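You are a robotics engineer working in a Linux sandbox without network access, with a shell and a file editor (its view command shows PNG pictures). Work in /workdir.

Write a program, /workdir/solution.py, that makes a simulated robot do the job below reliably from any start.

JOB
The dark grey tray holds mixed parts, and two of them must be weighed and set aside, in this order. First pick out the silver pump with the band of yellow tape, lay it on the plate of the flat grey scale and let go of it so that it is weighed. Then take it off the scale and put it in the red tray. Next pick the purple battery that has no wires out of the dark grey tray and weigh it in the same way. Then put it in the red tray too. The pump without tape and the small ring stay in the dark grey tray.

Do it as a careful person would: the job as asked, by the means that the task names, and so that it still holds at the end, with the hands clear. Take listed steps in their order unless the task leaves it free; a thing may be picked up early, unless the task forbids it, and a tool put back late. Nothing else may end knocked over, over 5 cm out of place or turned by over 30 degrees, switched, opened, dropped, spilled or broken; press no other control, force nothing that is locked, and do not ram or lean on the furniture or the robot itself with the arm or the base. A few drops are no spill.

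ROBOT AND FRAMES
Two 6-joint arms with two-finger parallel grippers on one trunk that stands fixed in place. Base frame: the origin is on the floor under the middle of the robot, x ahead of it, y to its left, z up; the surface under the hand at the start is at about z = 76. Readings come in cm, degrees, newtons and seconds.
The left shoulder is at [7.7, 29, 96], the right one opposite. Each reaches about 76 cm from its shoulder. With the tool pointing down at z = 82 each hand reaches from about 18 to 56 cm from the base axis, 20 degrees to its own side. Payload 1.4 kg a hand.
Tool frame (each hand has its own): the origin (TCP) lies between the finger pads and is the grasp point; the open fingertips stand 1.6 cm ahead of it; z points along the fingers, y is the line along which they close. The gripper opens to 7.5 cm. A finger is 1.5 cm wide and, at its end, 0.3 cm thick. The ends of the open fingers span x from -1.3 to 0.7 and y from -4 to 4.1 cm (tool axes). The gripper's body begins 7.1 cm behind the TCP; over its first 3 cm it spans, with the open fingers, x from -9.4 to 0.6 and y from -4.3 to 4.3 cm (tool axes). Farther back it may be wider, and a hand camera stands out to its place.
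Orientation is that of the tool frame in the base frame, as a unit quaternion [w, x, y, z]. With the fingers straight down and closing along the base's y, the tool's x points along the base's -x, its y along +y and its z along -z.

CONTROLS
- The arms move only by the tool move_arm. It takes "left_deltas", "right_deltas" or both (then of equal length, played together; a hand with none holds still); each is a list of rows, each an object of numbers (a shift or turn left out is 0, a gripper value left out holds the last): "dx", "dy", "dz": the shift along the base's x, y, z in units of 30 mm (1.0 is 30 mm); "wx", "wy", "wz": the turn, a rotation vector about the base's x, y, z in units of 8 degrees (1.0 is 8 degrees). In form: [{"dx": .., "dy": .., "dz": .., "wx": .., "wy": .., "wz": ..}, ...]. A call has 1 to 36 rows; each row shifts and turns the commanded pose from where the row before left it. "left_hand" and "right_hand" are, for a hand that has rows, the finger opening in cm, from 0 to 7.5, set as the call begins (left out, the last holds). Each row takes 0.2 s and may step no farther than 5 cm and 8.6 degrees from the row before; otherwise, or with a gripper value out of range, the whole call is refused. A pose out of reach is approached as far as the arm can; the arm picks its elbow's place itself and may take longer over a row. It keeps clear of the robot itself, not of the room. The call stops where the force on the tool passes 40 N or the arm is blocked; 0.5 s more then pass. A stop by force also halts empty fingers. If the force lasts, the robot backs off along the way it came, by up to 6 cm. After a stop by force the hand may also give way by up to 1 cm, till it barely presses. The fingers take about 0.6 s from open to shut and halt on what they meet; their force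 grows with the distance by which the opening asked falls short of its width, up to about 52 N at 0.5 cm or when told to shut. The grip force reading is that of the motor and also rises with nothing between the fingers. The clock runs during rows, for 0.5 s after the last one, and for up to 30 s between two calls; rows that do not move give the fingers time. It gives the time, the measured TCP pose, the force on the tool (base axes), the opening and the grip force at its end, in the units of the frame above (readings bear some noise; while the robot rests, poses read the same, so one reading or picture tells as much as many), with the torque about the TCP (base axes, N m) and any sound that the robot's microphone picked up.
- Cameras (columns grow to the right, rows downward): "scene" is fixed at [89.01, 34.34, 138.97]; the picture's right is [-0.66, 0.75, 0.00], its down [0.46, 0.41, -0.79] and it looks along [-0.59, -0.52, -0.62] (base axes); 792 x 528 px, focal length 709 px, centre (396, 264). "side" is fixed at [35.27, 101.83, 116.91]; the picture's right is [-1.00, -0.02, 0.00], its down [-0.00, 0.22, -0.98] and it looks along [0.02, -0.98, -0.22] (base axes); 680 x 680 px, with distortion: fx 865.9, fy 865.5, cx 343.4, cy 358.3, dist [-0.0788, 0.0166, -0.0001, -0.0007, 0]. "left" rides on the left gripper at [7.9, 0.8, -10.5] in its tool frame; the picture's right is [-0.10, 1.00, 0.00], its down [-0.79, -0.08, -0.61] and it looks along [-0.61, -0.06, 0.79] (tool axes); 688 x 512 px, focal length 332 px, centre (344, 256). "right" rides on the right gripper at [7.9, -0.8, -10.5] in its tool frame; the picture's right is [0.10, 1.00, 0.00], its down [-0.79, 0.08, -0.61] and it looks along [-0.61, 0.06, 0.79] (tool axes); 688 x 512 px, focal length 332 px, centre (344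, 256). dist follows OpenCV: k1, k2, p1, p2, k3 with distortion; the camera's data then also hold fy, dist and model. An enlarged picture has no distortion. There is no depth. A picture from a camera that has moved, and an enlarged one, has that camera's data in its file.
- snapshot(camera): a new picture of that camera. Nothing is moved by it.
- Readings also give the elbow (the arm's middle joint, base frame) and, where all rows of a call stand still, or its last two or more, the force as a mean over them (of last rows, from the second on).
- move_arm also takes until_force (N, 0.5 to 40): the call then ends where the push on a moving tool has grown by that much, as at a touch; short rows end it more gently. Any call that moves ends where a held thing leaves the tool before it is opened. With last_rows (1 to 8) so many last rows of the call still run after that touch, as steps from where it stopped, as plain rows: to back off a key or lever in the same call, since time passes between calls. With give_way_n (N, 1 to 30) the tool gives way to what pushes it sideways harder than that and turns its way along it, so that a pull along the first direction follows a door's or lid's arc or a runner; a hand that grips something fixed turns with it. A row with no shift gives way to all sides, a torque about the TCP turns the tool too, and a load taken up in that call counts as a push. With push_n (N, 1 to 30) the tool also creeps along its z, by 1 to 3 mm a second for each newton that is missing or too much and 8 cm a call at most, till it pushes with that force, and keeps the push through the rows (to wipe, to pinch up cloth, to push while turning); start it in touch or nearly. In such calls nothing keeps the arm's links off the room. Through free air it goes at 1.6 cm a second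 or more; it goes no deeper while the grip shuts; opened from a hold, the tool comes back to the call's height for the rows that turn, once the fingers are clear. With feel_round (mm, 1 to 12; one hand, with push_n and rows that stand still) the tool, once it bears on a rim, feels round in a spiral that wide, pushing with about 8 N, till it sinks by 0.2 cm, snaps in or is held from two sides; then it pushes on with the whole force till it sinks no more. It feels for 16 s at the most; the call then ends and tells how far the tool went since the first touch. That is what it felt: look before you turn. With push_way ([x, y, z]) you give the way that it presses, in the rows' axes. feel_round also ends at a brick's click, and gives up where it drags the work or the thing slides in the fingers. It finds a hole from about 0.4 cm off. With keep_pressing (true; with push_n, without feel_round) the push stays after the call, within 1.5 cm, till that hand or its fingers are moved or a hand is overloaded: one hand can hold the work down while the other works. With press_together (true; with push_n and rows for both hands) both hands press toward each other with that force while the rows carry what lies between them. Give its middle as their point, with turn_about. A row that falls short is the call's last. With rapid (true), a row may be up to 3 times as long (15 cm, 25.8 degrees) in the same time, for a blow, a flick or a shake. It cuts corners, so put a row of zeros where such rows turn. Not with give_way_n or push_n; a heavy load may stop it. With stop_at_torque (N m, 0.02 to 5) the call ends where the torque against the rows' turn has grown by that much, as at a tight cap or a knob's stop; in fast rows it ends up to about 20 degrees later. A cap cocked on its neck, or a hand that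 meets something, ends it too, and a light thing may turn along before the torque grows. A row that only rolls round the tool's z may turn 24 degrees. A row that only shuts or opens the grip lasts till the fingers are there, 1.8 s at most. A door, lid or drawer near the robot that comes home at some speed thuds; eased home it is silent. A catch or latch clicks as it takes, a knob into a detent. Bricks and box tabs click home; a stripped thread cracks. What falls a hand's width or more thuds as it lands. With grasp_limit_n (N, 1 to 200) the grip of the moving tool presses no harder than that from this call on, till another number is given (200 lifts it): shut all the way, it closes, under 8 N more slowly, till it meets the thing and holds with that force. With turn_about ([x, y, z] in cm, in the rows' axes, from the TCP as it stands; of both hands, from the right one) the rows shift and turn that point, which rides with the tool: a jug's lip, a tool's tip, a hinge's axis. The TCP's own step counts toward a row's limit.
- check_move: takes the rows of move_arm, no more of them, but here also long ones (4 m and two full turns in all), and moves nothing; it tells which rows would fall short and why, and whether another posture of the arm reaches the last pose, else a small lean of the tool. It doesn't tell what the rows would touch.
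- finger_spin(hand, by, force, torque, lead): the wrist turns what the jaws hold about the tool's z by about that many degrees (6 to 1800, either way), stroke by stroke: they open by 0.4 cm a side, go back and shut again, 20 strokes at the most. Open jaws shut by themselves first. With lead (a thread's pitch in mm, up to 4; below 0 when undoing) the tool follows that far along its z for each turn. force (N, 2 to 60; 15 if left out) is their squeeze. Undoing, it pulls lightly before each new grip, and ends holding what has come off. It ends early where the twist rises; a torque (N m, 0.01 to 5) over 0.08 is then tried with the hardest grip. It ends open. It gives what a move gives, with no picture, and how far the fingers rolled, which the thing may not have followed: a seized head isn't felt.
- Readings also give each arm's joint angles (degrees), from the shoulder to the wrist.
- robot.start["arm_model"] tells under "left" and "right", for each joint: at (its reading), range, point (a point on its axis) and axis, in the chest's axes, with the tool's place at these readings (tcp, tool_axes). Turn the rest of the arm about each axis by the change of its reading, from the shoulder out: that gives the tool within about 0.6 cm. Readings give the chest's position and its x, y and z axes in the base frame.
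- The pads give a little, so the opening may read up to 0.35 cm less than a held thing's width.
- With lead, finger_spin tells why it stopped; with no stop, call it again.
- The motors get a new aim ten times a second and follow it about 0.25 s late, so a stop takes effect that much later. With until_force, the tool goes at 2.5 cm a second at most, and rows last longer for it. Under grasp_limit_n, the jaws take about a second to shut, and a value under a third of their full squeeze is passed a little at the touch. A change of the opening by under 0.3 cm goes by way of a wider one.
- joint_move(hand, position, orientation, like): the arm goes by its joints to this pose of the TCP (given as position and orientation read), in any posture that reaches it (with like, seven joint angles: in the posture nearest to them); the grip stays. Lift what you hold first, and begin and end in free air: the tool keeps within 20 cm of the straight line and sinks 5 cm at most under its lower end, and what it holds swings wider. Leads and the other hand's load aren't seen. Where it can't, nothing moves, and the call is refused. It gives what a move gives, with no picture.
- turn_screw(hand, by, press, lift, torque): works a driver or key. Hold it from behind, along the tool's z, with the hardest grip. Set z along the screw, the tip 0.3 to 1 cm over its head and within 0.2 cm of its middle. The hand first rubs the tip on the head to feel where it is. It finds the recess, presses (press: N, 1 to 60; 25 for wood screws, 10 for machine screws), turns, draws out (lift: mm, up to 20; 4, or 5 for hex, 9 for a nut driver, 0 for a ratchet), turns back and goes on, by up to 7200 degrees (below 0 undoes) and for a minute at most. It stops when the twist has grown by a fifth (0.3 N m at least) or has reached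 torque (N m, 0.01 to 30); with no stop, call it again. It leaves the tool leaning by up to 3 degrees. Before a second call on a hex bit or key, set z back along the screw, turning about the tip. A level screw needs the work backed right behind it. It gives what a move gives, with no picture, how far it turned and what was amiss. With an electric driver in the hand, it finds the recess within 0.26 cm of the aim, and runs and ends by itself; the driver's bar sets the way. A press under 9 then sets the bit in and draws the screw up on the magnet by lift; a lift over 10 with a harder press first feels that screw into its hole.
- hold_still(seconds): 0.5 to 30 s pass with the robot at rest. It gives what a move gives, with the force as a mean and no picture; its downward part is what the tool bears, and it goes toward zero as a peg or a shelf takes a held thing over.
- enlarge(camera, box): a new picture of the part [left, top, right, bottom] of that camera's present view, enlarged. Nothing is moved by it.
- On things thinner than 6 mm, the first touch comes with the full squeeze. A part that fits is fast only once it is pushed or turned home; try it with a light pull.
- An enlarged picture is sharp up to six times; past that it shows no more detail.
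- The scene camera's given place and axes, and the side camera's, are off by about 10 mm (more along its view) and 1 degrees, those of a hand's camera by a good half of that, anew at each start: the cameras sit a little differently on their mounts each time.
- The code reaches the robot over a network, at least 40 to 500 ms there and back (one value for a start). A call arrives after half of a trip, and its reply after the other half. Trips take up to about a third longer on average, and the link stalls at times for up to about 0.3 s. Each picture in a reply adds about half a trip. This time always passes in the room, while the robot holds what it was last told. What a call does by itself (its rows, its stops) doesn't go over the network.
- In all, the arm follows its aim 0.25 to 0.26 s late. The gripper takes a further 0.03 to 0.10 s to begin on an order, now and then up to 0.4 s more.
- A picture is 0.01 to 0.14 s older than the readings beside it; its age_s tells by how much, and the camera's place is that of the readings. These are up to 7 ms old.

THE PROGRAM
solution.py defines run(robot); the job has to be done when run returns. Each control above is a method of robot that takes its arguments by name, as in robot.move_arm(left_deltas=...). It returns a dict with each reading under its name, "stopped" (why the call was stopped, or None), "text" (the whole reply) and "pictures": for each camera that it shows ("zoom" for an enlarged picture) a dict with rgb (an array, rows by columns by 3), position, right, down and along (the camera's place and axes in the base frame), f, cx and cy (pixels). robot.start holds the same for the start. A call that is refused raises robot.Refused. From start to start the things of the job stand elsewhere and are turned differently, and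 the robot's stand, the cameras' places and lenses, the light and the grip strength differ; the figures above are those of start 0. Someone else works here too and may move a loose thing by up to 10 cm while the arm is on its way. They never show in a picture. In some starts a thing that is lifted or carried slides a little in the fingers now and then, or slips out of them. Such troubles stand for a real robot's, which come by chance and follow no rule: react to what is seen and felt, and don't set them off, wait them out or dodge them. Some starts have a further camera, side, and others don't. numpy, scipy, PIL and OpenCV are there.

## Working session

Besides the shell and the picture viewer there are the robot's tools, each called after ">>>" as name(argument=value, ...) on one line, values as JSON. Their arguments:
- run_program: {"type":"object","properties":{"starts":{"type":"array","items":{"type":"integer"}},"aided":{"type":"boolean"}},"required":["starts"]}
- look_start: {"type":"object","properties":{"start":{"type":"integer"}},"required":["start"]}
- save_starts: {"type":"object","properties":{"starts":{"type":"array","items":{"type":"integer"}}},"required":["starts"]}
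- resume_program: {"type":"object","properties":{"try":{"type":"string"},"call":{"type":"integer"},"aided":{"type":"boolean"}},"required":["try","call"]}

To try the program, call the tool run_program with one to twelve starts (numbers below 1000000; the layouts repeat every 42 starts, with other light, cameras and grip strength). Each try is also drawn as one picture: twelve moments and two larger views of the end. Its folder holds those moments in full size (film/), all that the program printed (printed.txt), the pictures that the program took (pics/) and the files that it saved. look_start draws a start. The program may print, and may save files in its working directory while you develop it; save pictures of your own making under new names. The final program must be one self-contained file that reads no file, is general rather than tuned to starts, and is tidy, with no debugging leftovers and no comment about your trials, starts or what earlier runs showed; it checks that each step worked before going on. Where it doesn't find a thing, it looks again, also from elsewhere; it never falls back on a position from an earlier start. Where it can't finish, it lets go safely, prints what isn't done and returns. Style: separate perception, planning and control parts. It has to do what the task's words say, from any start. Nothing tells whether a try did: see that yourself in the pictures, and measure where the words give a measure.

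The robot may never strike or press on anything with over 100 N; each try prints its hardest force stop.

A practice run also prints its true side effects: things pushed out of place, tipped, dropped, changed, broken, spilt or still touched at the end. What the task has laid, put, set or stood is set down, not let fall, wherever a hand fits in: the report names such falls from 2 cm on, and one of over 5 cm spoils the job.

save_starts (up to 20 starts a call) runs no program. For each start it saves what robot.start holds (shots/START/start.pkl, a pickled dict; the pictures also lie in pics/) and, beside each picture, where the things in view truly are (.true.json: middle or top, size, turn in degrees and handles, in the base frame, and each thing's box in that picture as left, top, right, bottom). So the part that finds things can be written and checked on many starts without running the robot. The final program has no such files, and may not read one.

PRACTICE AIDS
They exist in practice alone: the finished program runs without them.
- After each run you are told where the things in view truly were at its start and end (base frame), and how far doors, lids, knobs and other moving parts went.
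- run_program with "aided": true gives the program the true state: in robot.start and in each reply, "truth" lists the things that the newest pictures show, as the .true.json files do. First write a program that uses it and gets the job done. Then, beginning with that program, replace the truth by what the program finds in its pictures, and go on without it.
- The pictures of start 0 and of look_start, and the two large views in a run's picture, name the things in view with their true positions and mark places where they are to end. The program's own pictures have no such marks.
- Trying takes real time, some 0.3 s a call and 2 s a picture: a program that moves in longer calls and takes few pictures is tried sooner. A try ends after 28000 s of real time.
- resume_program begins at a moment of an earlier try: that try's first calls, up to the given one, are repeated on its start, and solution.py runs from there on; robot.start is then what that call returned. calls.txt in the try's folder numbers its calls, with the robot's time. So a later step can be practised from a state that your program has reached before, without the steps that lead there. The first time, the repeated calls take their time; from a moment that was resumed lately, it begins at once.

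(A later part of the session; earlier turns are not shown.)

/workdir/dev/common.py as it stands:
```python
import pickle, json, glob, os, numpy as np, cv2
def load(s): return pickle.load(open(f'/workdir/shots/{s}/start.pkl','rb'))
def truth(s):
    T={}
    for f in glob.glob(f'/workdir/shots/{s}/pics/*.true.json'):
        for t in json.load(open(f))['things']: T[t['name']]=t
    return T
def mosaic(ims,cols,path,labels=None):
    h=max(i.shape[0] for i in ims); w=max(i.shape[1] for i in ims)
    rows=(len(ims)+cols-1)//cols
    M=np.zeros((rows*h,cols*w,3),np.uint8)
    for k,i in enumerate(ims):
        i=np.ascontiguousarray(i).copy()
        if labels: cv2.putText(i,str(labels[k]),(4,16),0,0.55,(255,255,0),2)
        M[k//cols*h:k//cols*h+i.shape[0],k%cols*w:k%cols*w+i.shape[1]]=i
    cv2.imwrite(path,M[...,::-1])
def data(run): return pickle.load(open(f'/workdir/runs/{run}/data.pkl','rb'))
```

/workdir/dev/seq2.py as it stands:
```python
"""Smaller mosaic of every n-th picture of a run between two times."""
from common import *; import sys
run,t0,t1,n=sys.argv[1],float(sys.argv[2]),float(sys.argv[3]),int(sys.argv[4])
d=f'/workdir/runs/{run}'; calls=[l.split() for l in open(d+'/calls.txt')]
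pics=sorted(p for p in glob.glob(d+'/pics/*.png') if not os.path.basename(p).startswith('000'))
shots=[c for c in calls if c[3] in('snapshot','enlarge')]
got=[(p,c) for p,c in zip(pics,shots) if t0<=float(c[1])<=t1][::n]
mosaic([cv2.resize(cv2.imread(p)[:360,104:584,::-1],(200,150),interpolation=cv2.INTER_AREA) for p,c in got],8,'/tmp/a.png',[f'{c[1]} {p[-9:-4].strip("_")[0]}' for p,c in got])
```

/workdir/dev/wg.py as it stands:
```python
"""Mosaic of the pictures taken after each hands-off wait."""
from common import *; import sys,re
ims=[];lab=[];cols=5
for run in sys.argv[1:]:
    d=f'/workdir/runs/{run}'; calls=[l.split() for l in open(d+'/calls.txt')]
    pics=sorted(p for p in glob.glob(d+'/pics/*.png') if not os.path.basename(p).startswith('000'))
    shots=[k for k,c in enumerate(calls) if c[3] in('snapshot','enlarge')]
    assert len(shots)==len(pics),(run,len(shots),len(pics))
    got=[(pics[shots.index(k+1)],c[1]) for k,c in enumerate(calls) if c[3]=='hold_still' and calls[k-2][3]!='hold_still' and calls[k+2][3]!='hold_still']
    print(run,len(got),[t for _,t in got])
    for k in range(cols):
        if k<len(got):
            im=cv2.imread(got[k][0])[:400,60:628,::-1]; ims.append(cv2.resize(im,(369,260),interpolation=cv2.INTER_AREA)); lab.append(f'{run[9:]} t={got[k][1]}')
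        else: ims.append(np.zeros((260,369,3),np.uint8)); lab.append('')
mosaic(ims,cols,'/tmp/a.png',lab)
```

View /tmp/b.png

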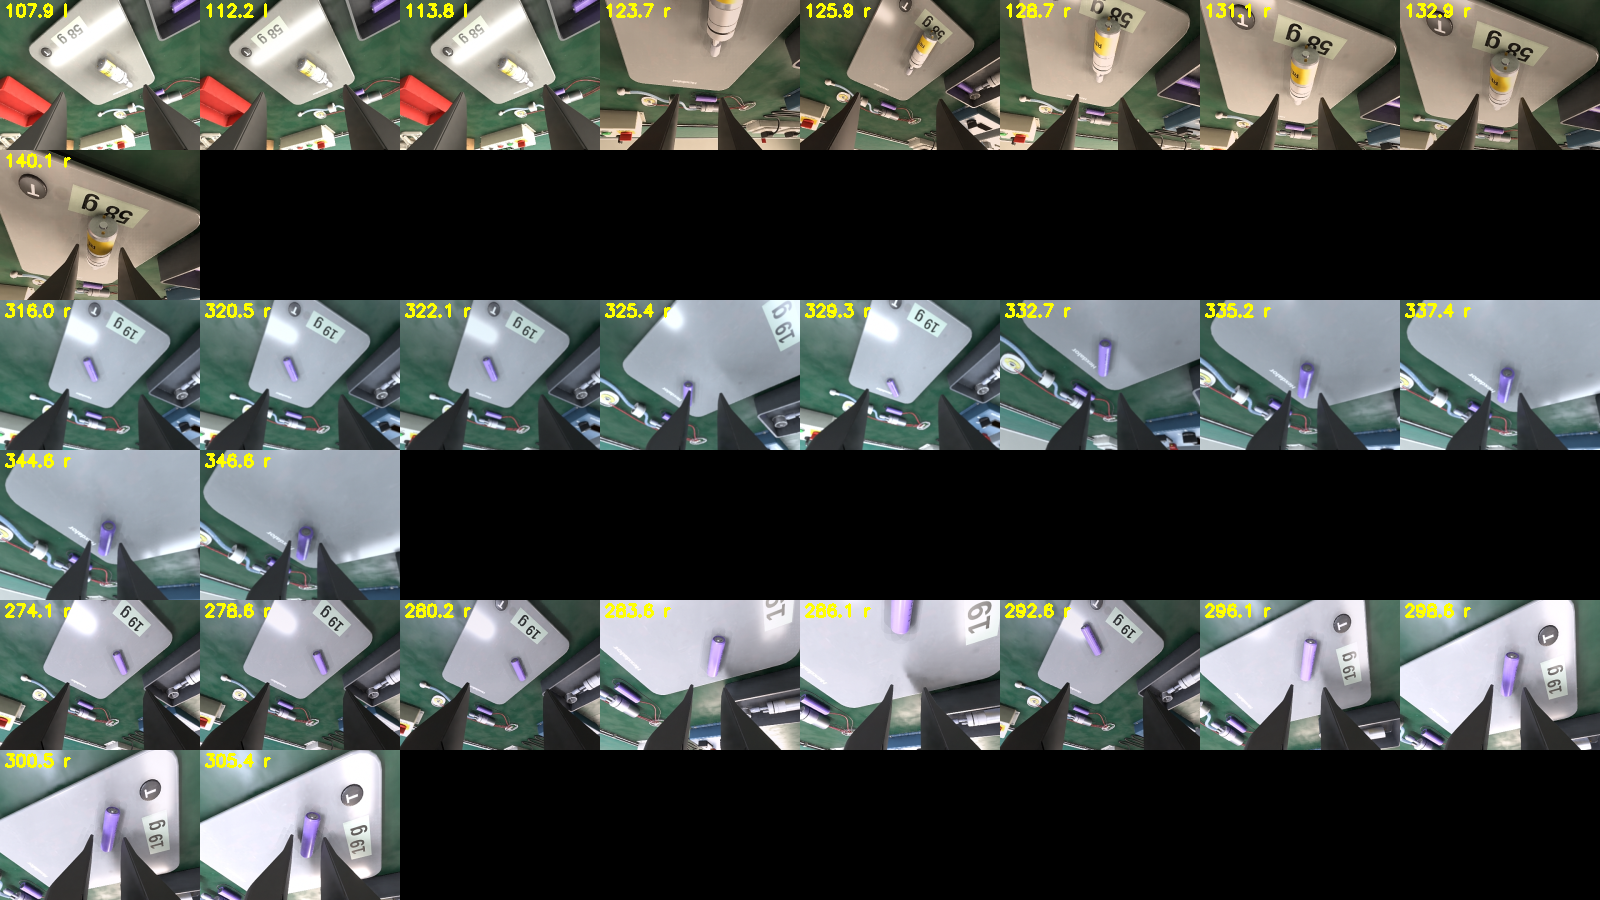

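>>> run_program(starts=[20011,31337,48202,57119,66604,79993,135790,246813,369121,512346,688001,909091])

```text
start 20011: the program ran to its end; ended at 387 s after 280 calls; force stops 0; side effects: none; picture: runs/054_start20011/film.png
truly, at the start (base frame, cm): yellow-taped pump middle [45.0, 19.5, 77.5], turned -4.0 degrees; bench scale pan top [54.8, 5.0, 77.8], turned -90.0 degrees; reject tray middle [40.8, -23.8, 78.0], turned 78.0 degrees; bare battery cell middle [50.4, 21.9, 77.0], turned -89.0 degrees; bench scale tare button middle [44.4, -0.5, 77.9], slid to -0.0 (shut 0.0, open 0.2); bare pump middle [44.4, 24.6, 77.5], turned 0.0 degrees; pump tray middle [45.0, 22.0, 78.0], turned -90.0 degrees; spare bottle collar middle [50.6, 26.1, 77.1], turned -90.0 degrees; bench scale middle [53.0, 5.0, 76.9], turned -90.0 degrees; charger power switch middle [57.6, 35.0, 80.5], turned to 0.0 degrees (shut 0.0, open 90.0)
truly, at the end (base frame, cm): yellow-taped pump middle [40.6, -27.1, 77.5], turned -12.0 degrees; bench scale pan top [54.8, 5.0, 77.8], turned -90.0 degrees; reject tray middle [40.8, -23.8, 78.0], turned 79.0 degrees; bare battery cell middle [44.1, -21.9, 77.0], turned 168.0 degrees; bare pump middle [44.4, 24.6, 77.5], turned 0.0 degrees; pump tray middle [45.0, 22.0, 78.0], turned -90.0 degrees; spare bottle collar middle [50.6, 26.1, 77.1], turned -90.0 degrees; charger power switch middle [57.6, 35.0, 80.5], turned to 0.0 degrees (shut 0.0, open 90.0); charger contact slide middle [64.0, 43.6, 81.4], slid to 1.6 (shut 0.0, open 1.6)
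truly, parts that move: bench scale tare button slides from 0 (shut) to 2 (open) mm: -0 at the start, -0 to -0 on the way, -0 at the end; charger power switch turns from 0 (shut) to 90 (open) degrees: 0 at the start, 0 to 0 on the way, 0 at the end; tester vent valve turns from 0 (shut) to 90 (open) degrees: 0 at the start, 0 to 0 on the way, 0 at the end; charger contact slide slides from 0 (shut) to 16 (open) mm: 16 at the start, 16 to 16 on the way, 16 at the end; tester run button slides from 0 (shut) to 3 (open) mm: -0 at the start, -0 to -0 on the way, -0 at the end
Trying anew with the taped pump: it is not where it was

start 31337: the program ran to its end; ended at 535 s after 337 calls; force stops 0; side effects: none; picture: runs/054_start31337/film.png
truly, at the start (base frame, cm): yellow-taped pump middle [50.0, 9.5, 77.5], turned -4.0 degrees; bench scale pan top [59.8, -5.0, 77.8], turned -90.0 degrees; reject tray middle [56.8, -29.0, 78.0], turned 61.0 degrees; bare battery cell middle [55.4, 11.9, 77.0], turned -89.0 degrees; bench scale tare button middle [49.4, -10.5, 77.9], slid to -0.0 (shut 0.0, open 0.2); bench scale middle [58.0, -5.0, 76.9], turned -90.0 degrees; pump tray middle [50.0, 12.0, 78.0], turned -90.0 degrees; bare pump middle [49.4, 14.6, 77.5], turned 0.0 degrees; tester vent valve middle [62.6, 46.3, 80.9], turned to 0.0 degrees (shut 0.0, open 90.0); tester run button middle [62.6, 51.7, 80.2], slid to -0.0 (shut 0.0, open 0.3)
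truly, at the end (base frame, cm): yellow-taped pump middle [56.9, -30.4, 77.5], turned -31.0 degrees; bench scale pan top [59.8, -5.0, 77.8], turned -90.0 degrees; reject tray middle [56.8, -29.0, 78.0], turned 61.0 degrees; bare battery cell middle [55.9, -25.9, 77.0], turned -29.0 degrees; bare pump middle [49.4, 14.6, 77.5], turned 0.0 degrees; tester vent valve middle [62.6, 46.3, 80.9], turned to 0.0 degrees (shut 0.0, open 90.0); pump tray middle [50.0, 12.0, 78.0], turned -90.0 degrees; charger power switch middle [62.6, 25.0, 80.5], turned to 0.0 degrees (shut 0.0, open 90.0); bench scale tare button middle [49.4, -10.5, 77.9], slid to -0.0 (shut 0.0, open 0.2); spare bottle collar middle [55.6, 16.1, 77.1], turned -90.0 degrees
truly, parts that move: bench scale tare button slides from 0 (shut) to 2 (open) mm: -0 at the start, -0 to -0 on the way, -0 at the end; tester vent valve turns from 0 (shut) to 90 (open) degrees: 0 at the start, 0 to 0 on the way, 0 at the end; tester run button slides from 0 (shut) to 3 (open) mm: -0 at the start, -0 to -0 on the way, -0 at the end; charger power switch turns from 0 (shut) to 90 (open) degrees: 0 at the start, 0 to 0 on the way, 0 at the end; red stop button slides from 0 (shut) to 3 (open) mm: -0 at the start, -0 to -0 on the way, -0 at the end; counter zero button slides from 0 (shut) to 3 (open) mm: -0 at the start, -0 to -0 on the way, -0 at the end; green start button slides from 0 (shut) to 3 (open) mm: -0 at the start, -0 to -0 on the way, -0 at the end; charger contact slide slides from 0 (shut) to 16 (open) mm: 16 at the start, 16 to 16 on the way, 16 at the end
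Trying anew with the bare battery: stopped in row 6 (right hand): the held thing left the tool; the commanded pose is now the measured one

start 48202: the program ran to its end; ended at 365 s after 277 calls; force stops 0; side effects: none; picture: runs/054_start48202/film.png
truly, at the start (base frame, cm): yellow-taped pump middle [45.0, 9.5, 77.5], turned -4.0 degrees; bench scale pan top [54.8, -5.0, 77.8], turned -90.0 degrees; reject tray middle [46.9, -25.0, 78.0], turned 132.0 degrees; bare battery cell middle [50.4, 11.9, 77.0], turned -89.0 degrees; bench scale tare button middle [44.4, -10.5, 77.9], slid to -0.0 (shut 0.0, open 0.2); tester vent valve middle [57.6, 46.3, 80.9], turned to 0.0 degrees (shut 0.0, open 90.0); tester run button middle [57.6, 51.7, 80.2], slid to -0.0 (shut 0.0, open 0.3); bench scale middle [53.0, -5.0, 76.9], turned -90.0 degrees; pump tray middle [45.0, 12.0, 78.0], turned -90.0 degrees; bare pump middle [44.4, 14.6, 77.5], turned 0.0 degrees; charger power switch middle [57.6, 25.0, 80.5], turned to 0.0 degrees (shut 0.0, open 90.0); charger contact slide middle [64.0, 33.6, 81.4], slid to 1.6 (shut 0.0, open 1.6); spare bottle collar middle [50.6, 16.1, 77.1], turned -90.0 degrees
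truly, at the end (base frame, cm): yellow-taped pump middle [46.5, -23.9, 77.5], turned 42.0 degrees; bench scale pan top [54.8, -5.0, 77.8], turned -90.0 degrees; reject tray middle [46.9, -25.0, 78.0], turned 132.0 degrees; bare battery cell middle [47.0, -28.4, 77.0], turned -138.0 degrees; tester vent valve middle [57.6, 46.3, 80.9], turned to 0.0 degrees (shut 0.0, open 90.0); tester run button middle [57.6, 51.7, 80.2], slid to -0.0 (shut 0.0, open 0.3); bare pump middle [44.4, 14.6, 77.5], turned 0.0 degrees; charger power switch middle [57.6, 25.0, 80.5], turned to 0.0 degrees (shut 0.0, open 90.0); pump tray middle [45.0, 12.0, 78.0], turned -90.0 degrees; spare bottle collar middle [50.6, 16.1, 77.1], turned -90.0 degrees; bench scale tare button middle [44.4, -10.5, 77.9], slid to -0.0 (shut 0.0, open 0.2); charger contact slide middle [64.0, 33.6, 81.4], slid to 1.6 (shut 0.0, open 1.6)
truly, parts that move: bench scale tare button slides from 0 (shut) to 2 (open) mm: -0 at the start, -0 to -0 on the way, -0 at the end; tester vent valve turns from 0 (shut) to 90 (open) degrees: 0 at the start, 0 to 0 on the way, 0 at the end; tester run button slides from 0 (shut) to 3 (open) mm: -0 at the start, -0 to -0 on the way, -0 at the end; charger power switch turns from 0 (shut) to 90 (open) degrees: 0 at the start, 0 to 0 on the way, 0 at the end; charger contact slide slides from 0 (shut) to 16 (open) mm: 16 at the start, 16 to 16 on the way, 16 at the end

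start 57119: the program ran to its end; ended at 361 s after 292 calls; force stops 0; side effects: none; picture: runs/054_start57119/film.png
truly, at the start (base frame, cm): yellow-taped pump middle [45.0, 4.5, 77.5], turned -4.0 degrees; bench scale pan top [54.8, -10.0, 77.8], turned -90.0 degrees; reject tray middle [37.7, -33.6, 78.0], turned 174.0 degrees; bare battery cell middle [50.4, 6.9, 77.0], turned -89.0 degrees; bench scale tare button middle [44.4, -15.5, 77.9], slid to -0.0 (shut 0.0, open 0.2); bench scale middle [53.0, -10.0, 76.9], turned -90.0 degrees; tester vent valve middle [57.6, 41.3, 80.9], turned to 0.0 degrees (shut 0.0, open 90.0); tester run button middle [57.6, 46.7, 80.2], slid to -0.0 (shut 0.0, open 0.3); pump tray middle [45.0, 7.0, 78.0], turned -90.0 degrees; bare pump middle [44.4, 9.6, 77.5], turned 0.0 degrees; charger power switch middle [57.6, 20.0, 80.5], turned to 0.0 degrees (shut 0.0, open 90.0); spare bottle collar middle [50.6, 11.1, 77.1], turned -90.0 degrees; charger contact slide middle [64.0, 28.6, 81.4], slid to 1.6 (shut 0.0, open 1.6)
truly, at the end (base frame, cm): yellow-taped pump middle [39.4, -33.6, 77.5], turned 68.0 degrees; bench scale pan top [54.8, -10.0, 77.8], turned -90.0 degrees; reject tray middle [37.7, -33.6, 78.0], turned 174.0 degrees; bare battery cell middle [36.9, -31.3, 77.0], turned -111.0 degrees; tester vent valve middle [57.6, 41.3, 80.9], turned to 0.0 degrees (shut 0.0, open 90.0); tester run button middle [57.6, 46.7, 80.2], slid to -0.0 (shut 0.0, open 0.3); bench scale tare button middle [44.4, -15.5, 77.9], slid to -0.0 (shut 0.0, open 0.2); bare pump middle [44.4, 9.6, 77.5], turned 0.0 degrees; charger power switch middle [57.6, 20.0, 80.5], turned to 0.0 degrees (shut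 0.0, open 90.0); charger contact slide middle [64.0, 28.6, 81.4], slid to 1.6 (shut 0.0, open 1.6); spare bottle collar middle [50.6, 11.1, 77.1], turned -90.0 degrees; pump tray middle [45.0, 7.0, 78.0], turned -90.0 degrees
truly, parts that move: bench scale tare button slides from 0 (shut) to 2 (open) mm: -0 at the start, -0 to -0 on the way, -0 at the end; tester vent valve turns from 0 (shut) to 90 (open) degrees: 0 at the start, 0 to 0 on the way, 0 at the end; tester run button slides from 0 (shut) to 3 (open) mm: -0 at the start, -0 to -0 on the way, -0 at the end; charger power switch turns from 0 (shut) to 90 (open) degrees: 0 at the start, 0 to 0 on the way, 0 at the end; charger contact slide slides from 0 (shut) to 16 (open) mm: 16 at the start, 16 to 16 on the way, 16 at the end; tester clamp slide slides from 0 (shut) to 20 (open) mm: 20 at the start, 20 to 20 on the way, 20 at the end
Trying anew with the bare battery: it is not where it was
Trying anew with the bare battery: the red tray is not as it was
Trying anew with the bare battery: the red tray is not as it was

start 66604: the program ran to its end; ended at 390 s after 281 calls; force stops 0; side effects: none; picture: runs/054_start66604/film.png
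truly, at the start (base frame, cm): yellow-taped pump middle [45.0, 9.5, 77.5], turned -4.0 degrees; bench scale pan top [54.8, -5.0, 77.8], turned -90.0 degrees; reject tray middle [40.8, -28.6, 78.0], turned 162.0 degrees; bare battery cell middle [50.4, 11.9, 77.0], turned -89.0 degrees; bench scale tare button middle [44.4, -10.5, 77.9], slid to -0.0 (shut 0.0, open 0.2); bench scale middle [53.0, -5.0, 76.9], turned -90.0 degrees; pump tray middle [45.0, 12.0, 78.0], turned -90.0 degrees; bare pump middle [44.4, 14.6, 77.5], turned 0.0 degrees; tester vent valve middle [57.6, 46.3, 80.9], turned to 0.0 degrees (shut 0.0, open 90.0); tester run button middle [57.6, 51.7, 80.2], slid to -0.0 (shut 0.0, open 0.3); spare bottle collar middle [50.6, 16.1, 77.1], turned -90.0 degrees; charger power switch middle [57.6, 25.0, 80.5], turned to 0.0 degrees (shut 0.0, open 90.0); charger contact slide middle [64.0, 33.6, 81.4], slid to 1.6 (shut 0.0, open 1.6)
truly, at the end (base frame, cm): yellow-taped pump middle [39.7, -27.8, 77.5], turned 71.0 degrees; bench scale pan top [54.8, -5.0, 77.8], turned -90.0 degrees; reject tray middle [40.8, -28.6, 78.0], turned 162.0 degrees; bare battery cell middle [42.5, -31.9, 77.0], turned -108.0 degrees; tester vent valve middle [57.6, 46.3, 80.9], turned to 0.0 degrees (shut 0.0, open 90.0); bare pump middle [44.4, 14.6, 77.5], turned 0.0 degrees; charger power switch middle [57.6, 25.0, 80.5], turned to 0.0 degrees (shut 0.0, open 90.0); pump tray middle [45.0, 12.0, 78.0], turned -90.0 degrees; spare bottle collar middle [50.6, 16.1, 77.1], turned -90.0 degrees; bench scale tare button middle [44.4, -10.5, 77.9], slid to -0.0 (shut 0.0, open 0.2); charger contact slide middle [64.0, 33.6, 81.4], slid to 1.6 (shut 0.0, open 1.6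)
truly, parts that move: bench scale tare button slides from 0 (shut) to 2 (open) mm: -0 at the start, -0 to -0 on the way, -0 at the end; tester vent valve turns from 0 (shut) to 90 (open) degrees: 0 at the start, 0 to 0 on the way, 0 at the end; tester run button slides from 0 (shut) to 3 (open) mm: -0 at the start, -0 to -0 on the way, -0 at the end; charger power switch turns from 0 (shut) to 90 (open) degrees: 0 at the start, 0 to 0 on the way, 0 at the end; charger contact slide slides from 0 (shut) to 16 (open) mm: 16 at the start, 16 to 16 on the way, 16 at the end

start 79993: the program ran to its end; ended at 350 s after 268 calls; force stops 0; side effects: none; picture: runs/054_start79993/film.png
truly, at the start (base frame, cm): yellow-taped pump middle [50.0, 4.5, 77.5], turned -4.0 degrees; bench scale pan top [59.8, -10.0, 77.8], turned -90.0 degrees; reject tray middle [48.7, -38.8, 78.0], turned -157.0 degrees; bare battery cell middle [55.4, 6.9, 77.0], turned -89.0 degrees; bench scale tare button middle [49.4, -15.5, 77.9], slid to -0.0 (shut 0.0, open 0.2); bench scale middle [58.0, -10.0, 76.9], turned -90.0 degrees; pump tray middle [50.0, 7.0, 78.0], turned -90.0 degrees; bare pump middle [49.4, 9.6, 77.5], turned 0.0 degrees; tester vent valve middle [62.6, 41.3, 80.9], turned to 0.0 degrees (shut 0.0, open 90.0); tester run button middle [62.6, 46.7, 80.2], slid to -0.0 (shut 0.0, open 0.3); spare bottle collar middle [55.6, 11.1, 77.1], turned -90.0 degrees; charger power switch middle [62.6, 20.0, 80.5], turned to 0.0 degrees (shut 0.0, open 90.0)
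truly, at the end (base frame, cm): yellow-taped pump middle [47.7, -39.8, 77.5], turned -68.0 degrees; bench scale pan top [59.8, -10.0, 77.8], turned -90.0 degrees; reject tray middle [48.7, -38.8, 78.0], turned -157.0 degrees; bare battery cell middle [50.0, -35.7, 77.0], turned 112.0 degrees; bench scale tare button middle [49.4, -15.5, 77.9], slid to -0.0 (shut 0.0, open 0.2); tester vent valve middle [62.6, 41.3, 80.9], turned to 0.0 degrees (shut 0.0, open 90.0); tester run button middle [62.6, 46.7, 80.2], slid to -0.0 (shut 0.0, open 0.3); bare pump middle [49.4, 9.6, 77.5], turned 0.0 degrees; charger power switch middle [62.6, 20.0, 80.5], turned to 0.0 degrees (shut 0.0, open 90.0)
truly, parts that move: bench scale tare button slides from 0 (shut) to 2 (open) mm: -0 at the start, -0 to -0 on the way, -0 at the end; tester vent valve turns from 0 (shut) to 90 (open) degrees: 0 at the start, 0 to 0 on the way, 0 at the end; tester run button slides from 0 (shut) to 3 (open) mm: -0 at the start, -0 to -0 on the way, -0 at the end; charger power switch turns from 0 (shut) to 90 (open) degrees: 0 at the start, 0 to 0 on the way, 0 at the end; red stop button slides from 0 (shut) to 3 (open) mm: -0 at the start, -0 to -0 on the way, -0 at the end; counter zero button slides from 0 (shut) to 3 (open) mm: -0 at the start, -0 to -0 on the way, -0 at the end; charger contact slide slides from 0 (shut) to 16 (open) mm: 16 at the start, 16 to 16 on the way, 16 at the end

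start 135790: the program ran to its end; ended at 428 s after 274 calls; force stops 0; side effects: none; picture: runs/054_start135790/film.png
truly, at the start (base frame, cm): yellow-taped pump middle [45.0, 4.5, 77.5], turned -4.0 degrees; bench scale pan top [54.8, -10.0, 77.8], turned -90.0 degrees; reject tray middle [55.9, -29.8, 78.0], turned 141.0 degrees; bare battery cell middle [50.4, 6.9, 77.0], turned -89.0 degrees; bench scale tare button middle [44.4, -15.5, 77.9], slid to -0.0 (shut 0.0, open 0.2); tester vent valve middle [57.6, 41.3, 80.9], turned to 0.0 degrees (shut 0.0, open 90.0); tester run button middle [57.6, 46.7, 80.2], slid to -0.0 (shut 0.0, open 0.3); bench scale middle [53.0, -10.0, 76.9], turned -90.0 degrees; pump tray middle [45.0, 7.0, 78.0], turned -90.0 degrees; charger power switch middle [57.6, 20.0, 80.5], turned to 0.0 degrees (shut 0.0, open 90.0); charger contact slide middle [64.0, 28.6, 81.4], slid to 1.6 (shut 0.0, open 1.6); bare pump middle [44.4, 9.6, 77.5], turned 0.0 degrees; tester clamp slide middle [65.2, 56.4, 81.9], slid to 2.0 (shut 0.0, open 2.0); spare bottle collar middle [50.6, 11.1, 77.1], turned -90.0 degrees
truly, at the end (base frame, cm): yellow-taped pump middle [54.9, -28.7, 77.5], turned 50.0 degrees; bench scale pan top [54.8, -10.0, 77.8], turned -90.0 degrees; reject tray middle [55.9, -29.8, 78.0], turned 141.0 degrees; bare battery cell middle [56.2, -33.4, 77.0], turned -129.0 degrees; tester vent valve middle [57.6, 41.3, 80.9], turned to 0.0 degrees (shut 0.0, open 90.0); bench scale tare button middle [44.4, -15.5, 77.9], slid to -0.0 (shut 0.0, open 0.2); bare pump middle [44.4, 9.6, 77.5], turned 0.0 degrees; charger power switch middle [57.6, 20.0, 80.5], turned to 0.0 degrees (shut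 0.0, open 90.0); charger contact slide middle [64.0, 28.6, 81.4], slid to 1.6 (shut 0.0, open 1.6); spare bottle collar middle [50.6, 11.1, 77.1], turned -90.0 degrees; pump tray middle [45.0, 7.0, 78.0], turned -90.0 degrees
truly, parts that move: bench scale tare button slides from 0 (shut) to 2 (open) mm: -0 at the start, -0 to -0 on the way, -0 at the end; tester vent valve turns from 0 (shut) to 90 (open) degrees: 0 at the start, 0 to 0 on the way, 0 at the end; tester run button slides from 0 (shut) to 3 (open) mm: -0 at the start, -0 to -0 on the way, -0 at the end; charger power switch turns from 0 (shut) to 90 (open) degrees: 0 at the start, 0 to 0 on the way, 0 at the end; charger contact slide slides from 0 (shut) to 16 (open) mm: 16 at the start, 16 to 16 on the way, 16 at the end; tester clamp slide slides from 0 (shut) to 20 (open) mm: 20 at the start, 20 to 20 on the way, 20 at the end; red stop button slides from 0 (shut) to 3 (open) mm: -0 at the start, -0 to -0 on the way, -0 at the end; green start button slides from 0 (shut) to 3 (open) mm: -0 at the start, -0 to -0 on the way, -0 at the end
Trying anew with the taped pump: it is not where it was

start 246813: the program ran to its end; ended at 381 s after 284 calls; force stops 0; side effects: none; picture: runs/054_start246813/film.png
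truly, at the start (base frame, cm): yellow-taped pump middle [50.0, 9.5, 77.5], turned -4.0 degrees; bench scale pan top [59.8, -5.0, 77.8], turned -90.0 degrees; reject tray middle [59.9, -31.1, 78.0], turned 46.0 degrees; bare battery cell middle [55.4, 11.9, 77.0], turned -89.0 degrees; bench scale tare button middle [49.4, -10.5, 77.9], slid to -0.0 (shut 0.0, open 0.2); bench scale middle [58.0, -5.0, 76.9], turned -90.0 degrees; pump tray middle [50.0, 12.0, 78.0], turned -90.0 degrees; tester vent valve middle [62.6, 46.3, 80.9], turned to 0.0 degrees (shut 0.0, open 90.0); bare pump middle [49.4, 14.6, 77.5], turned 0.0 degrees; tester run button middle [62.6, 51.7, 80.2], slid to -0.0 (shut 0.0, open 0.3); charger power switch middle [62.6, 25.0, 80.5], turned to 0.0 degrees (shut 0.0, open 90.0); spare bottle collar middle [55.6, 16.1, 77.1], turned -90.0 degrees
truly, at the end (base frame, cm): yellow-taped pump middle [59.7, -32.6, 77.5], turned -44.0 degrees; bench scale pan top [59.8, -5.0, 77.8], turned -90.0 degrees; reject tray middle [59.9, -31.1, 78.0], turned 46.0 degrees; bare battery cell middle [59.7, -27.8, 77.0], turned -44.0 degrees; bare pump middle [49.4, 14.6, 77.5], turned 0.0 degrees; tester vent valve middle [62.6, 46.3, 80.9], turned to 0.0 degrees (shut 0.0, open 90.0); tester run button middle [62.6, 51.7, 80.2], slid to -0.0 (shut 0.0, open 0.3); pump tray middle [50.0, 12.0, 78.0], turned -90.0 degrees; charger power switch middle [62.6, 25.0, 80.5], turned to 0.0 degrees (shut 0.0, open 90.0); bench scale tare button middle [49.4, -10.5, 77.9], slid to -0.0 (shut 0.0, open 0.2); spare bottle collar middle [55.6, 16.1, 77.1], turned -90.0 degrees
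truly, parts that move: bench scale tare button slides from 0 (shut) to 2 (open) mm: -0 at the start, -0 to -0 on the way, -0 at the end; tester vent valve turns from 0 (shut) to 90 (open) degrees: 0 at the start, 0 to 0 on the way, 0 at the end; tester run button slides from 0 (shut) to 3 (open) mm: -0 at the start, -0 to -0 on the way, -0 at the end; charger power switch turns from 0 (shut) to 90 (open) degrees: 0 at the start, 0 to 0 on the way, 0 at the end; counter zero button slides from 0 (shut) to 3 (open) mm: -0 at the start, -0 to -0 on the way, -0 at the end; red stop button slides from 0 (shut) to 3 (open) mm: -0 at the start, -0 to -0 on the way, -0 at the end; green start button slides from 0 (shut) to 3 (open) mm: -0 at the start, -0 to -0 on the way, -0 at the end; charger contact slide slides from 0 (shut) to 16 (open) mm: 16 at the start, 16 to 16 on the way, 16 at the end

start 369121: the program ran to its end; ended at 486 s after 309 calls; force stops 0; side effects: none; picture: runs/054_start369121/film.png
truly, at the start (base frame, cm): yellow-taped pump middle [50.0, 4.5, 77.5], turned -4.0 degrees; bench scale pan top [59.8, -10.0, 77.8], turned -90.0 degrees; reject tray middle [48.7, -38.8, 78.0], turned -157.0 degrees; bare battery cell middle [55.4, 6.9, 77.0], turned -89.0 degrees; bench scale tare button middle [49.4, -15.5, 77.9], slid to -0.0 (shut 0.0, open 0.2); bench scale middle [58.0, -10.0, 76.9], turned -90.0 degrees; tester vent valve middle [62.6, 41.3, 80.9], turned to 0.0 degrees (shut 0.0, open 90.0); tester run button middle [62.6, 46.7, 80.2], slid to -0.0 (shut 0.0, open 0.3); pump tray middle [50.0, 7.0, 78.0], turned -90.0 degrees; bare pump middle [49.4, 9.6, 77.5], turned 0.0 degrees; spare bottle collar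 middle [55.6, 11.1, 77.1], turned -90.0 degrees; charger power switch middle [62.6, 20.0, 80.5], turned to 0.0 degrees (shut 0.0, open 90.0)
truly, at the end (base frame, cm): yellow-taped pump middle [47.8, -39.8, 77.5], turned -68.0 degrees; bench scale pan top [59.8, -10.0, 77.8], turned -90.0 degrees; reject tray middle [48.7, -38.8, 78.0], turned -157.0 degrees; bare battery cell middle [52.1, -39.9, 77.0], turned 113.0 degrees; tester vent valve middle [62.6, 41.3, 80.9], turned to 0.0 degrees (shut 0.0, open 90.0); bench scale tare button middle [49.4, -15.5, 77.9], slid to -0.0 (shut 0.0, open 0.2); bare pump middle [49.3, 9.6, 77.5], turned 0.0 degrees; charger power switch middle [62.6, 20.0, 80.5], turned to 0.0 degrees (shut 0.0, open 90.0)
truly, parts that move: bench scale tare button slides from 0 (shut) to 2 (open) mm: -0 at the start, -0 to -0 on the way, -0 at the end; tester vent valve turns from 0 (shut) to 90 (open) degrees: 0 at the start, 0 to 0 on the way, 0 at the end; tester run button slides from 0 (shut) to 3 (open) mm: -0 at the start, -0 to -0 on the way, -0 at the end; charger power switch turns from 0 (shut) to 90 (open) degrees: 0 at the start, 0 to 0 on the way, 0 at the end; counter zero button slides from 0 (shut) to 3 (open) mm: -0 at the start, -0 to -0 on the way, -0 at the end; charger contact slide slides from 0 (shut) to 16 (open) mm: 16 at the start, 16 to 16 on the way, 16 at the end; red stop button slides from 0 (shut) to 3 (open) mm: -0 at the start, -0 to -0 on the way, -0 at the end; green start button slides from 0 (shut) to 3 (open) mm: -0 at the start, -0 to -0 on the way, -0 at the end
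Trying anew with the taped pump: stopped in row 7 (right hand): the held thing left the tool; the commanded pose is now the measured one

start 512346: the program ran to its end; ended at 347 s after 266 calls; force stops 0; side effects: none; picture: runs/054_start512346/film.png
truly, at the start (base frame, cm): yellow-taped pump middle [50.0, 14.5, 77.5], turned -4.0 degrees; bench scale pan top [59.8, 0.0, 77.8], turned -90.0 degrees; reject tray middle [55.6, -24.6, 78.0], turned 83.0 degrees; bare battery cell middle [55.4, 16.9, 77.0], turned -89.0 degrees; bench scale tare button middle [49.4, -5.5, 77.9], slid to -0.0 (shut 0.0, open 0.2); bench scale middle [58.0, 0.0, 76.9], turned -90.0 degrees; tester vent valve middle [62.6, 51.3, 80.9], turned to 0.0 degrees (shut 0.0, open 90.0); bare pump middle [49.4, 19.6, 77.5], turned 0.0 degrees; pump tray middle [50.0, 17.0, 78.0], turned -90.0 degrees; tester run button middle [62.6, 56.7, 80.2], slid to -0.0 (shut 0.0, open 0.3)
truly, at the end (base frame, cm): yellow-taped pump middle [56.5, -23.4, 77.5], turned -8.0 degrees; bench scale pan top [59.8, 0.0, 77.8], turned -90.0 degrees; reject tray middle [55.6, -24.6, 78.0], turned 83.0 degrees; bare battery cell middle [55.3, -26.9, 77.0], turned 173.0 degrees; bare pump middle [49.4, 19.6, 77.5], turned 0.0 degrees; pump tray middle [50.0, 17.0, 78.0], turned -90.0 degrees; spare bottle collar middle [55.6, 21.1, 77.1], turned -90.0 degrees; tester vent valve middle [62.6, 51.3, 80.9], turned to 0.0 degrees (shut 0.0, open 90.0); charger power switch middle [62.6, 30.0, 80.5], turned to 0.0 degrees (shut 0.0, open 90.0); tester run button middle [62.6, 56.7, 80.2], slid to -0.0 (shut 0.0, open 0.3); charger contact slide middle [69.0, 38.6, 81.4], slid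 to 1.6 (shut 0.0, open 1.6)
truly, parts that move: bench scale tare button slides from 0 (shut) to 2 (open) mm: -0 at the start, -0 to -0 on the way, -0 at the end; tester vent valve turns from 0 (shut) to 90 (open) degrees: 0 at the start, 0 to 0 on the way, 0 at the end; tester run button slides from 0 (shut) to 3 (open) mm: -0 at the start, -0 to -0 on the way, -0 at the end; charger power switch turns from 0 (shut) to 90 (open) degrees: 0 at the start, 0 to 0 on the way, 0 at the end; red stop button slides from 0 (shut) to 3 (open) mm: -0 at the start, -0 to -0 on the way, -0 at the end; counter zero button slides from 0 (shut) to 3 (open) mm: -0 at the start, -0 to -0 on the way, -0 at the end; charger contact slide slides from 0 (shut) to 16 (open) mm: 16 at the start, 16 to 16 on the way, 16 at the end; green start button slides from 0 (shut) to 3 (open) mm: -0 at the start, -0 to -0 on the way, -0 at the end

start 688001: the program ran to its end; ended at 343 s after 289 calls; force stops 0; side effects: none; picture: runs/054_start688001/film.png
truly, at the start (base frame, cm): yellow-taped pump middle [45.0, 4.5, 77.5], turned -4.0 degrees; bench scale pan top [54.8, -10.0, 77.8], turned -90.0 degrees; reject tray middle [37.7, -33.6, 78.0], turned 174.0 degrees; bare battery cell middle [50.4, 6.9, 77.0], turned -89.0 degrees; bench scale tare button middle [44.4, -15.5, 77.9], slid to -0.0 (shut 0.0, open 0.2); tester vent valve middle [57.6, 41.3, 80.9], turned to 0.0 degrees (shut 0.0, open 90.0); tester run button middle [57.6, 46.7, 80.2], slid to -0.0 (shut 0.0, open 0.3); bench scale middle [53.0, -10.0, 76.9], turned -90.0 degrees; pump tray middle [45.0, 7.0, 78.0], turned -90.0 degrees; charger power switch middle [57.6, 20.0, 80.5],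 turned to 0.0 degrees (shut 0.0, open 90.0); bare pump middle [44.4, 9.6, 77.5], turned 0.0 degrees; charger contact slide middle [64.0, 28.6, 81.4], slid to 1.6 (shut 0.0, open 1.6); tester clamp slide middle [65.2, 56.4, 81.9], slid to 2.0 (shut 0.0, open 2.0); spare bottle collar middle [50.6, 11.1, 77.1], turned -90.0 degrees
truly, at the end (base frame, cm): yellow-taped pump middle [39.3, -33.4, 77.5], turned 69.0 degrees; bench scale pan top [54.8, -10.0, 77.8], turned -90.0 degrees; reject tray middle [37.7, -33.6, 78.0], turned 174.0 degrees; bare battery cell middle [35.3, -33.4, 77.0], turned -112.0 degrees; bench scale tare button middle [44.4, -15.5, 77.9], slid to -0.0 (shut 0.0, open 0.2); bare pump middle [44.4, 9.6, 77.5], turned 0.0 degrees; charger power switch middle [57.6, 20.0, 80.5], turned to 0.0 degrees (shut 0.0, open 90.0); charger contact slide middle [64.0, 28.6, 81.4], slid to 1.6 (shut 0.0, open 1.6); spare bottle collar middle [50.6, 11.1, 77.1], turned -90.0 degrees; pump tray middle [45.0, 7.0, 78.0], turned -90.0 degrees
truly, parts that move: bench scale tare button slides from 0 (shut) to 2 (open) mm: -0 at the start, -0 to -0 on the way, -0 at the end; tester vent valve turns from 0 (shut) to 90 (open) degrees: 0 at the start, 0 to 0 on the way, 0 at the end; tester run button slides from 0 (shut) to 3 (open) mm: -0 at the start, -0 to -0 on the way, -0 at the end; charger power switch turns from 0 (shut) to 90 (open) degrees: 0 at the start, 0 to 0 on the way, 0 at the end; charger contact slide slides from 0 (shut) to 16 (open) mm: 16 at the start, 16 to 16 on the way, 16 at the end; tester clamp slide slides from 0 (shut) to 20 (open) mm: 20 at the start, 20 to 20 on the way, 20 at the end

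start 909091: the program ran to its end; ended at 335 s after 262 calls; force stops 0; side effects: none; picture: runs/054_start909091/film.png
truly, at the start (base frame, cm): yellow-taped pump middle [45.0, 4.5, 77.5], turned -4.0 degrees; bench scale pan top [54.8, -10.0, 77.8], turned -90.0 degrees; reject tray middle [50.3, -40.9, 78.0], turned 50.0 degrees; bare battery cell middle [50.4, 6.9, 77.0], turned -89.0 degrees; bench scale tare button middle [44.4, -15.5, 77.9], slid to -0.0 (shut 0.0, open 0.2); bench scale middle [53.0, -10.0, 76.9], turned -90.0 degrees; tester vent valve middle [57.6, 41.3, 80.9], turned to 0.0 degrees (shut 0.0, open 90.0); tester run button middle [57.6, 46.7, 80.2], slid to -0.0 (shut 0.0, open 0.3); pump tray middle [45.0, 7.0, 78.0], turned -90.0 degrees; bare pump middle [44.4, 9.6, 77.5], turned 0.0 degrees; spare bottle collar middle [50.6, 11.1, 77.1], turned -90.0 degrees; charger power switch middle [57.6, 20.0, 80.5], turned to 0.0 degrees (shut 0.0, open 90.0); charger contact slide middle [64.0, 28.6, 81.4], slid to 1.6 (shut 0.0, open 1.6); tester clamp slide middle [65.2, 56.4, 81.9], slid to 2.0 (shut 0.0, open 2.0)
truly, at the end (base frame, cm): yellow-taped pump middle [50.0, -42.4, 77.5], turned -41.0 degrees; bench scale pan top [54.8, -10.0, 77.8], turned -90.0 degrees; reject tray middle [50.3, -40.9, 78.0], turned 50.0 degrees; bare battery cell middle [53.8, -40.6, 77.0], turned 140.0 degrees; tester vent valve middle [57.6, 41.3, 80.9], turned to 0.0 degrees (shut 0.0, open 90.0); tester run button middle [57.6, 46.7, 80.2], slid to -0.0 (shut 0.0, open 0.3); bench scale tare button middle [44.4, -15.5, 77.9], slid to -0.0 (shut 0.0, open 0.2); bare pump middle [44.4, 9.6, 77.5], turned 0.0 degrees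; charger power switch middle [57.6, 20.0, 80.5], turned to 0.0 degrees (shut 0.0, open 90.0); charger contact slide middle [64.0, 28.6, 81.4], slid to 1.6 (shut 0.0, open 1.6); spare bottle collar middle [50.6, 11.1, 77.1], turned -90.0 degrees; tester clamp slide middle [65.2, 56.4, 81.9], slid to 2.0 (shut 0.0, open 2.0); pump tray middle [45.0, 7.0, 78.0], turned -90.0 degrees
truly, parts that move: bench scale tare button slides from 0 (shut) to 2 (open) mm: -0 at the start, -0 to -0 on the way, -0 at the end; tester vent valve turns from 0 (shut) to 90 (open) degrees: 0 at the start, 0 to 0 on the way, 0 at the end; tester run button slides from 0 (shut) to 3 (open) mm: -0 at the start, -0 to -0 on the way, -0 at the end; charger power switch turns from 0 (shut) to 90 (open) degrees: 0 at the start, 0 to 0 on the way, 0 at the end; charger contact slide slides from 0 (shut) to 16 (open) mm: 16 at the start, 16 to 16 on the way, 16 at the end; tester clamp slide slides from 0 (shut) to 20 (open) mm: 20 at the start, 20 to 20 on the way, 20 at the end; counter zero button slides from 0 (shut) to 3 (open) mm: -0 at the start, -0 to -0 on the way, -0 at the end; red stop button slides from 0 (shut) to 3 (open) mm: -0 at the start, -0 to -0 on the way, -0 at the end
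```

```bash
cd /workdir/dev; python3 wg.py 054_start20011 054_start31337 054_start48202 054_start57119 054_start66604 054_start79993; cp /tmp/a.png /tmp/a1.png; python3 wg.py 054_start135790 054_start246813 054_start369121 054_start512346 054_start688001 054_start909091; cp /tmp/a.png /tmp/a2.png; python3 seq2.py 054_start57119 250 365 1; cp /tmp/a.png /tmp/b1.png; sed -n 1590,1794p ../solution.py
```

```text
054_start20011 5 ['107.0', '204.9', '287.5', '371.5', '377.4']
054_start31337 5 ['144.1', '247.2', '353.9', '515.2', '521.8']
054_start48202 5 ['109.2', '189.0', '276.2', '348.6', '353.9']
054_start57119 5 ['103.5', '170.8', '241.6', '345.6', '350.6']
054_start66604 5 ['107.3', '190.2', '280.7', '373.4', '379.3']
054_start79993 5 ['117.8', '185.2', '263.1', '332.9', '338.4']
054_start135790 5 ['135.4', '228.0', '323.6', '407.8', '414.4']
054_start246813 5 ['109.2', '197.9', '292.4', '363.6', '369.0']
054_start369121 5 ['193.0', '281.0', '383.6', '466.9', '473.1']
054_start512346 5 ['106.4', '178.6', '255.2', '330.1', '335.7']
054_start688001 5 ['102.6', '175.2', '259.2', '327.7', '332.5']
054_start909091 5 ['104.1', '172.0', '253.4', '318.5', '323.6']
                hand.sink(target(height), 0.15)
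            look(first_seen)
            for _ in range(3):
                along, across = np.abs((inv(hand.place) @ target())[:2, 3])
                if across > tolerance or along > 3 * tolerance:
                    hand.nudge(target())
                    look(first_seen)

    def lift(self):
        """Raises the held part till all of it is above the trays' rims."""
        hand = self.hand
        hand.rise(CARRY_LEVEL + hand.place[2, 3] - hand.underside())
        self.check_load()
        hand.rise(CARRY_LEVEL + hand.place[2, 3] - hand.underside())

    def check_load(self, holder=Bench):
        """Makes sure that the part is still held, and sees how it sits in the fingers. It may be down in a holder."""
        hand = self.hand
        if hand.width < EMPTY_WIDTH:
            raise Setback('it slipped out')
        hand.hold = hand.eye.held_part(hand.snapshot(), hand.load, hand.hold, holder)

    # ---- laying ----

    def carry(self, part, goal):
        """Takes the held part over a free spot of the goal. Gives that spot, in the goal's frame."""
        hand = self.hand
        for _ in range(4):
            spot, planned = self.planner.laying(hand, part, goal), hand.hold
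            if spot is None:
                self.put_back()
                raise Setback(f'the {goal.name} is out of reach')
            above = shifted(goal.place @ spot @ hand.hold, (CARRY_LEVEL - BENCH_Z - goal.floor) * UP)
            hand.travel(above, level=above[2, 3])
            self.check_load()
            picture = hand.look()
            if not hand.eye.track(picture, goal):
                self.find(goal)
            elif apart(hand.hold, planned)[1] < MOST_SLIDE and not any(
                    self.has_moved(picture, other) for other in self.scene.parts
                    if other is not part and other.holder is goal):
                return spot
        raise Setback(f'the {goal.name} is not as it was')

    def has_moved(self, picture, part):
        """Whether the picture shows a part at another place in its holder; if so, that place is noted."""
        for each in self.hand.eye.detect_part(picture, part, [part.holder, Bench])[:1]:
            if each.holder is part.holder and norm(each.point - part.place[:2, 3]) > 0.8:
                part.local = each.local
                return True
        return False

    def lay(self, part, goal):
        hand, spot = self.hand, self.carry(part, goal)
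        planned = hand.hold

        def target(height):
            return shifted(goal.place @ spot @ hand.hold, height * UP)

        for stage, height in enumerate((4.6, 2.0) if isinstance(goal, Tray) else (2.0,)):
            hand.nudge(target(height))
            self.check_load(goal if stage else Bench)
            if apart(hand.hold, planned)[1] > MOST_SLIDE:
                raise Setback('it has slid in the fingers')
            if not hand.eye.track(hand.look(), goal) and stage == 0:
                raise Setback(f'the {goal.name} is not where it was')
        if hand.touch_down(target(0)) > 1.2:
            raise Setback('it met something on the way down')
        self.release(goal)

    def put_back(self):
        """Lays the held part down where it was taken from."""
        hand, part = self.hand, self.hand.load
        tool = part.place @ hand.hold
        above = shifted(tool, (CARRY_LEVEL - BENCH_Z - part.holder.floor) * UP)
        hand.travel(above, level=above[2, 3])
        hand.nudge(shifted(tool, 2 * UP))
        hand.touch_down(tool)
        self.release(part.holder)

    def release(self, holder):
        """Lets go, opens the fingers as far as there is room, and leaves upward."""
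        hand, part = self.hand, self.hand.load
        self.unload(holder)
        hand.let_go(part)
        opening = self.planner.widest_opening(hand, part)
        if opening > hand.width + 0.35:
            hand.set_fingers(opening)
        hand.rise(TRAVEL_LEVEL)

    def unload(self, holder):
        """Notes that the part that was held now lies under the hand."""
        hand, part = self.hand, self.hand.load
        part.holder, hand.load = holder, None
        part.local = levelled(inv(holder.place) @ hand.place @ inv(hand.hold), holder.floor + part.radius)

    # ---- the pump that is to stay as it is ----

    def see_bystander(self):
        """Finds the bare pump in the dark tray, and gives the picture."""
        scene = self.scene
        for side in SIDES:
            picture = self.find(scene.source, side)
            if self.hand.eye.sweep(picture, scene.bystander, scene.source, scene.parts):
                return picture
        raise Setback('it was not found')

    def note_bystander(self):
        """The bare pump's place in its tray and its roll, before anything is touched; or None."""
        self.locate(self.scene.parts[0])
        with suppress(Setback):
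            pump = self.scene.bystander
            self.see_bystander()
            return pump.local, pump.flat * round(self.measure_roll(pump) / pump.flat)
        return None

    def restore_bystander(self, home, home_roll):
        """A jolt sets the bare pump rolling. If that has happened, it is turned back to how it lay."""
        pump = self.scene.bystander
        with suppress(Setback):
            self.see_bystander()
            distance, heading = apart(pump.local, home)
            if distance < 0.35 and heading < 15:
                return
        for _ in range(ATTEMPTS + int(180 / pump.flat)):
            try:
                self.recover()
                if self.hand.load:
                    self.put_back()
                picture = self.see_bystander()
                clutter, (distance, heading) = self.hand.eye.clutter(picture, pump), apart(pump.local, home)
                angle = (home_roll - self.measure_roll(pump) + 180) % 360 - 180
                if np.hypot(angle, heading) < 20 and distance < 4:
                    return
                self.turn_back(pump, home, angle, clutter)
            except Setback as setback:
                print(f'Trying anew with the {pump.name}: {setback}')
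        raise Stuck(f'the {pump.name} could not be turned back to how it lay')

    def measure_roll(self, pump):
        """How far a pump has rolled about its axis, from close looks from both sides."""
        scores = []
        for side in (1, -1):
            way = unit(pump.place[:3, :3] @ [0.5, 0.35 * side, -1])
            picture = self.look_at(pump.place[:3, 3], Tray.viewing_distance, 30 * side, way)
            if picture and self.hand.eye.track(picture, pump.holder):
                close = self.hand.enlarge(self.hand.eye.box_round(picture, pump))
                scores.append(self.hand.eye.roll_scores(close, pump))
        if not scores:
            raise Setback('it could not be seen closely')
        return ROLLS[sum(scores).argmax()]

    def turn_back(self, pump, home, angle, clutter):
        """Turns a pump about its axis by the angle or by some of it, without taking it out of its tray."""
        tray = pump.holder
        grasp, spot = self.planner.regrasp(pump, home, angle, clutter, self.misses)
        if grasp is None:
            raise Stuck(f'the {pump.name} has rolled, and no hand can turn it back')
        self.grip(pump, grasp)
        hand = self.hand
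        hand.lift_off()
        hand.nudge(shifted(hand.place, 0.6 * UP))
        for height in (1.1, 0.9):
            hand.nudge(shifted(tray.place @ spot @ hand.hold, height * UP))
            hand.eye.track(hand.look(), tray)
        self.check_load(tray)
        hand.touch_down(tray.place @ spot @ hand.hold)
        self.release(tray)

    # ---- after a setback, and at the end ----

    def recover(self):
        """Brings the hand into free air, and notes where a part that slipped out has gone."""
        hand = self.hand
        if hand.load:
            hand.set_fingers(0)
            if hand.width < EMPTY_WIDTH:
                self.unload(Bench)
        if hand.load:
            self.lift()
        else:
            hand.rise(TRAVEL_LEVEL)

    def finish(self):
        """Sets down whatever is still held, takes the hand clear and tells what isn't done."""
        for _ in range(3):
            try:
                self.recover()
                if self.hand.load:
                    self.put_back()
                self.hand.park()
                break
            except (Setback, self.robot.Refused) as reason:
                print(f'Trouble on the way out: {reason}')
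        for part, goal in self.open_steps:
            print(f'Not done: bringing the {part.name} to the {goal.name}.')


def run(robot):
    job = Job(robot)
    try:
        job.work()
    except Exception as reason:  # whatever stops the job, the hands must still let go safely
        print(f'Stopping: {reason}')
    job.finish()
```

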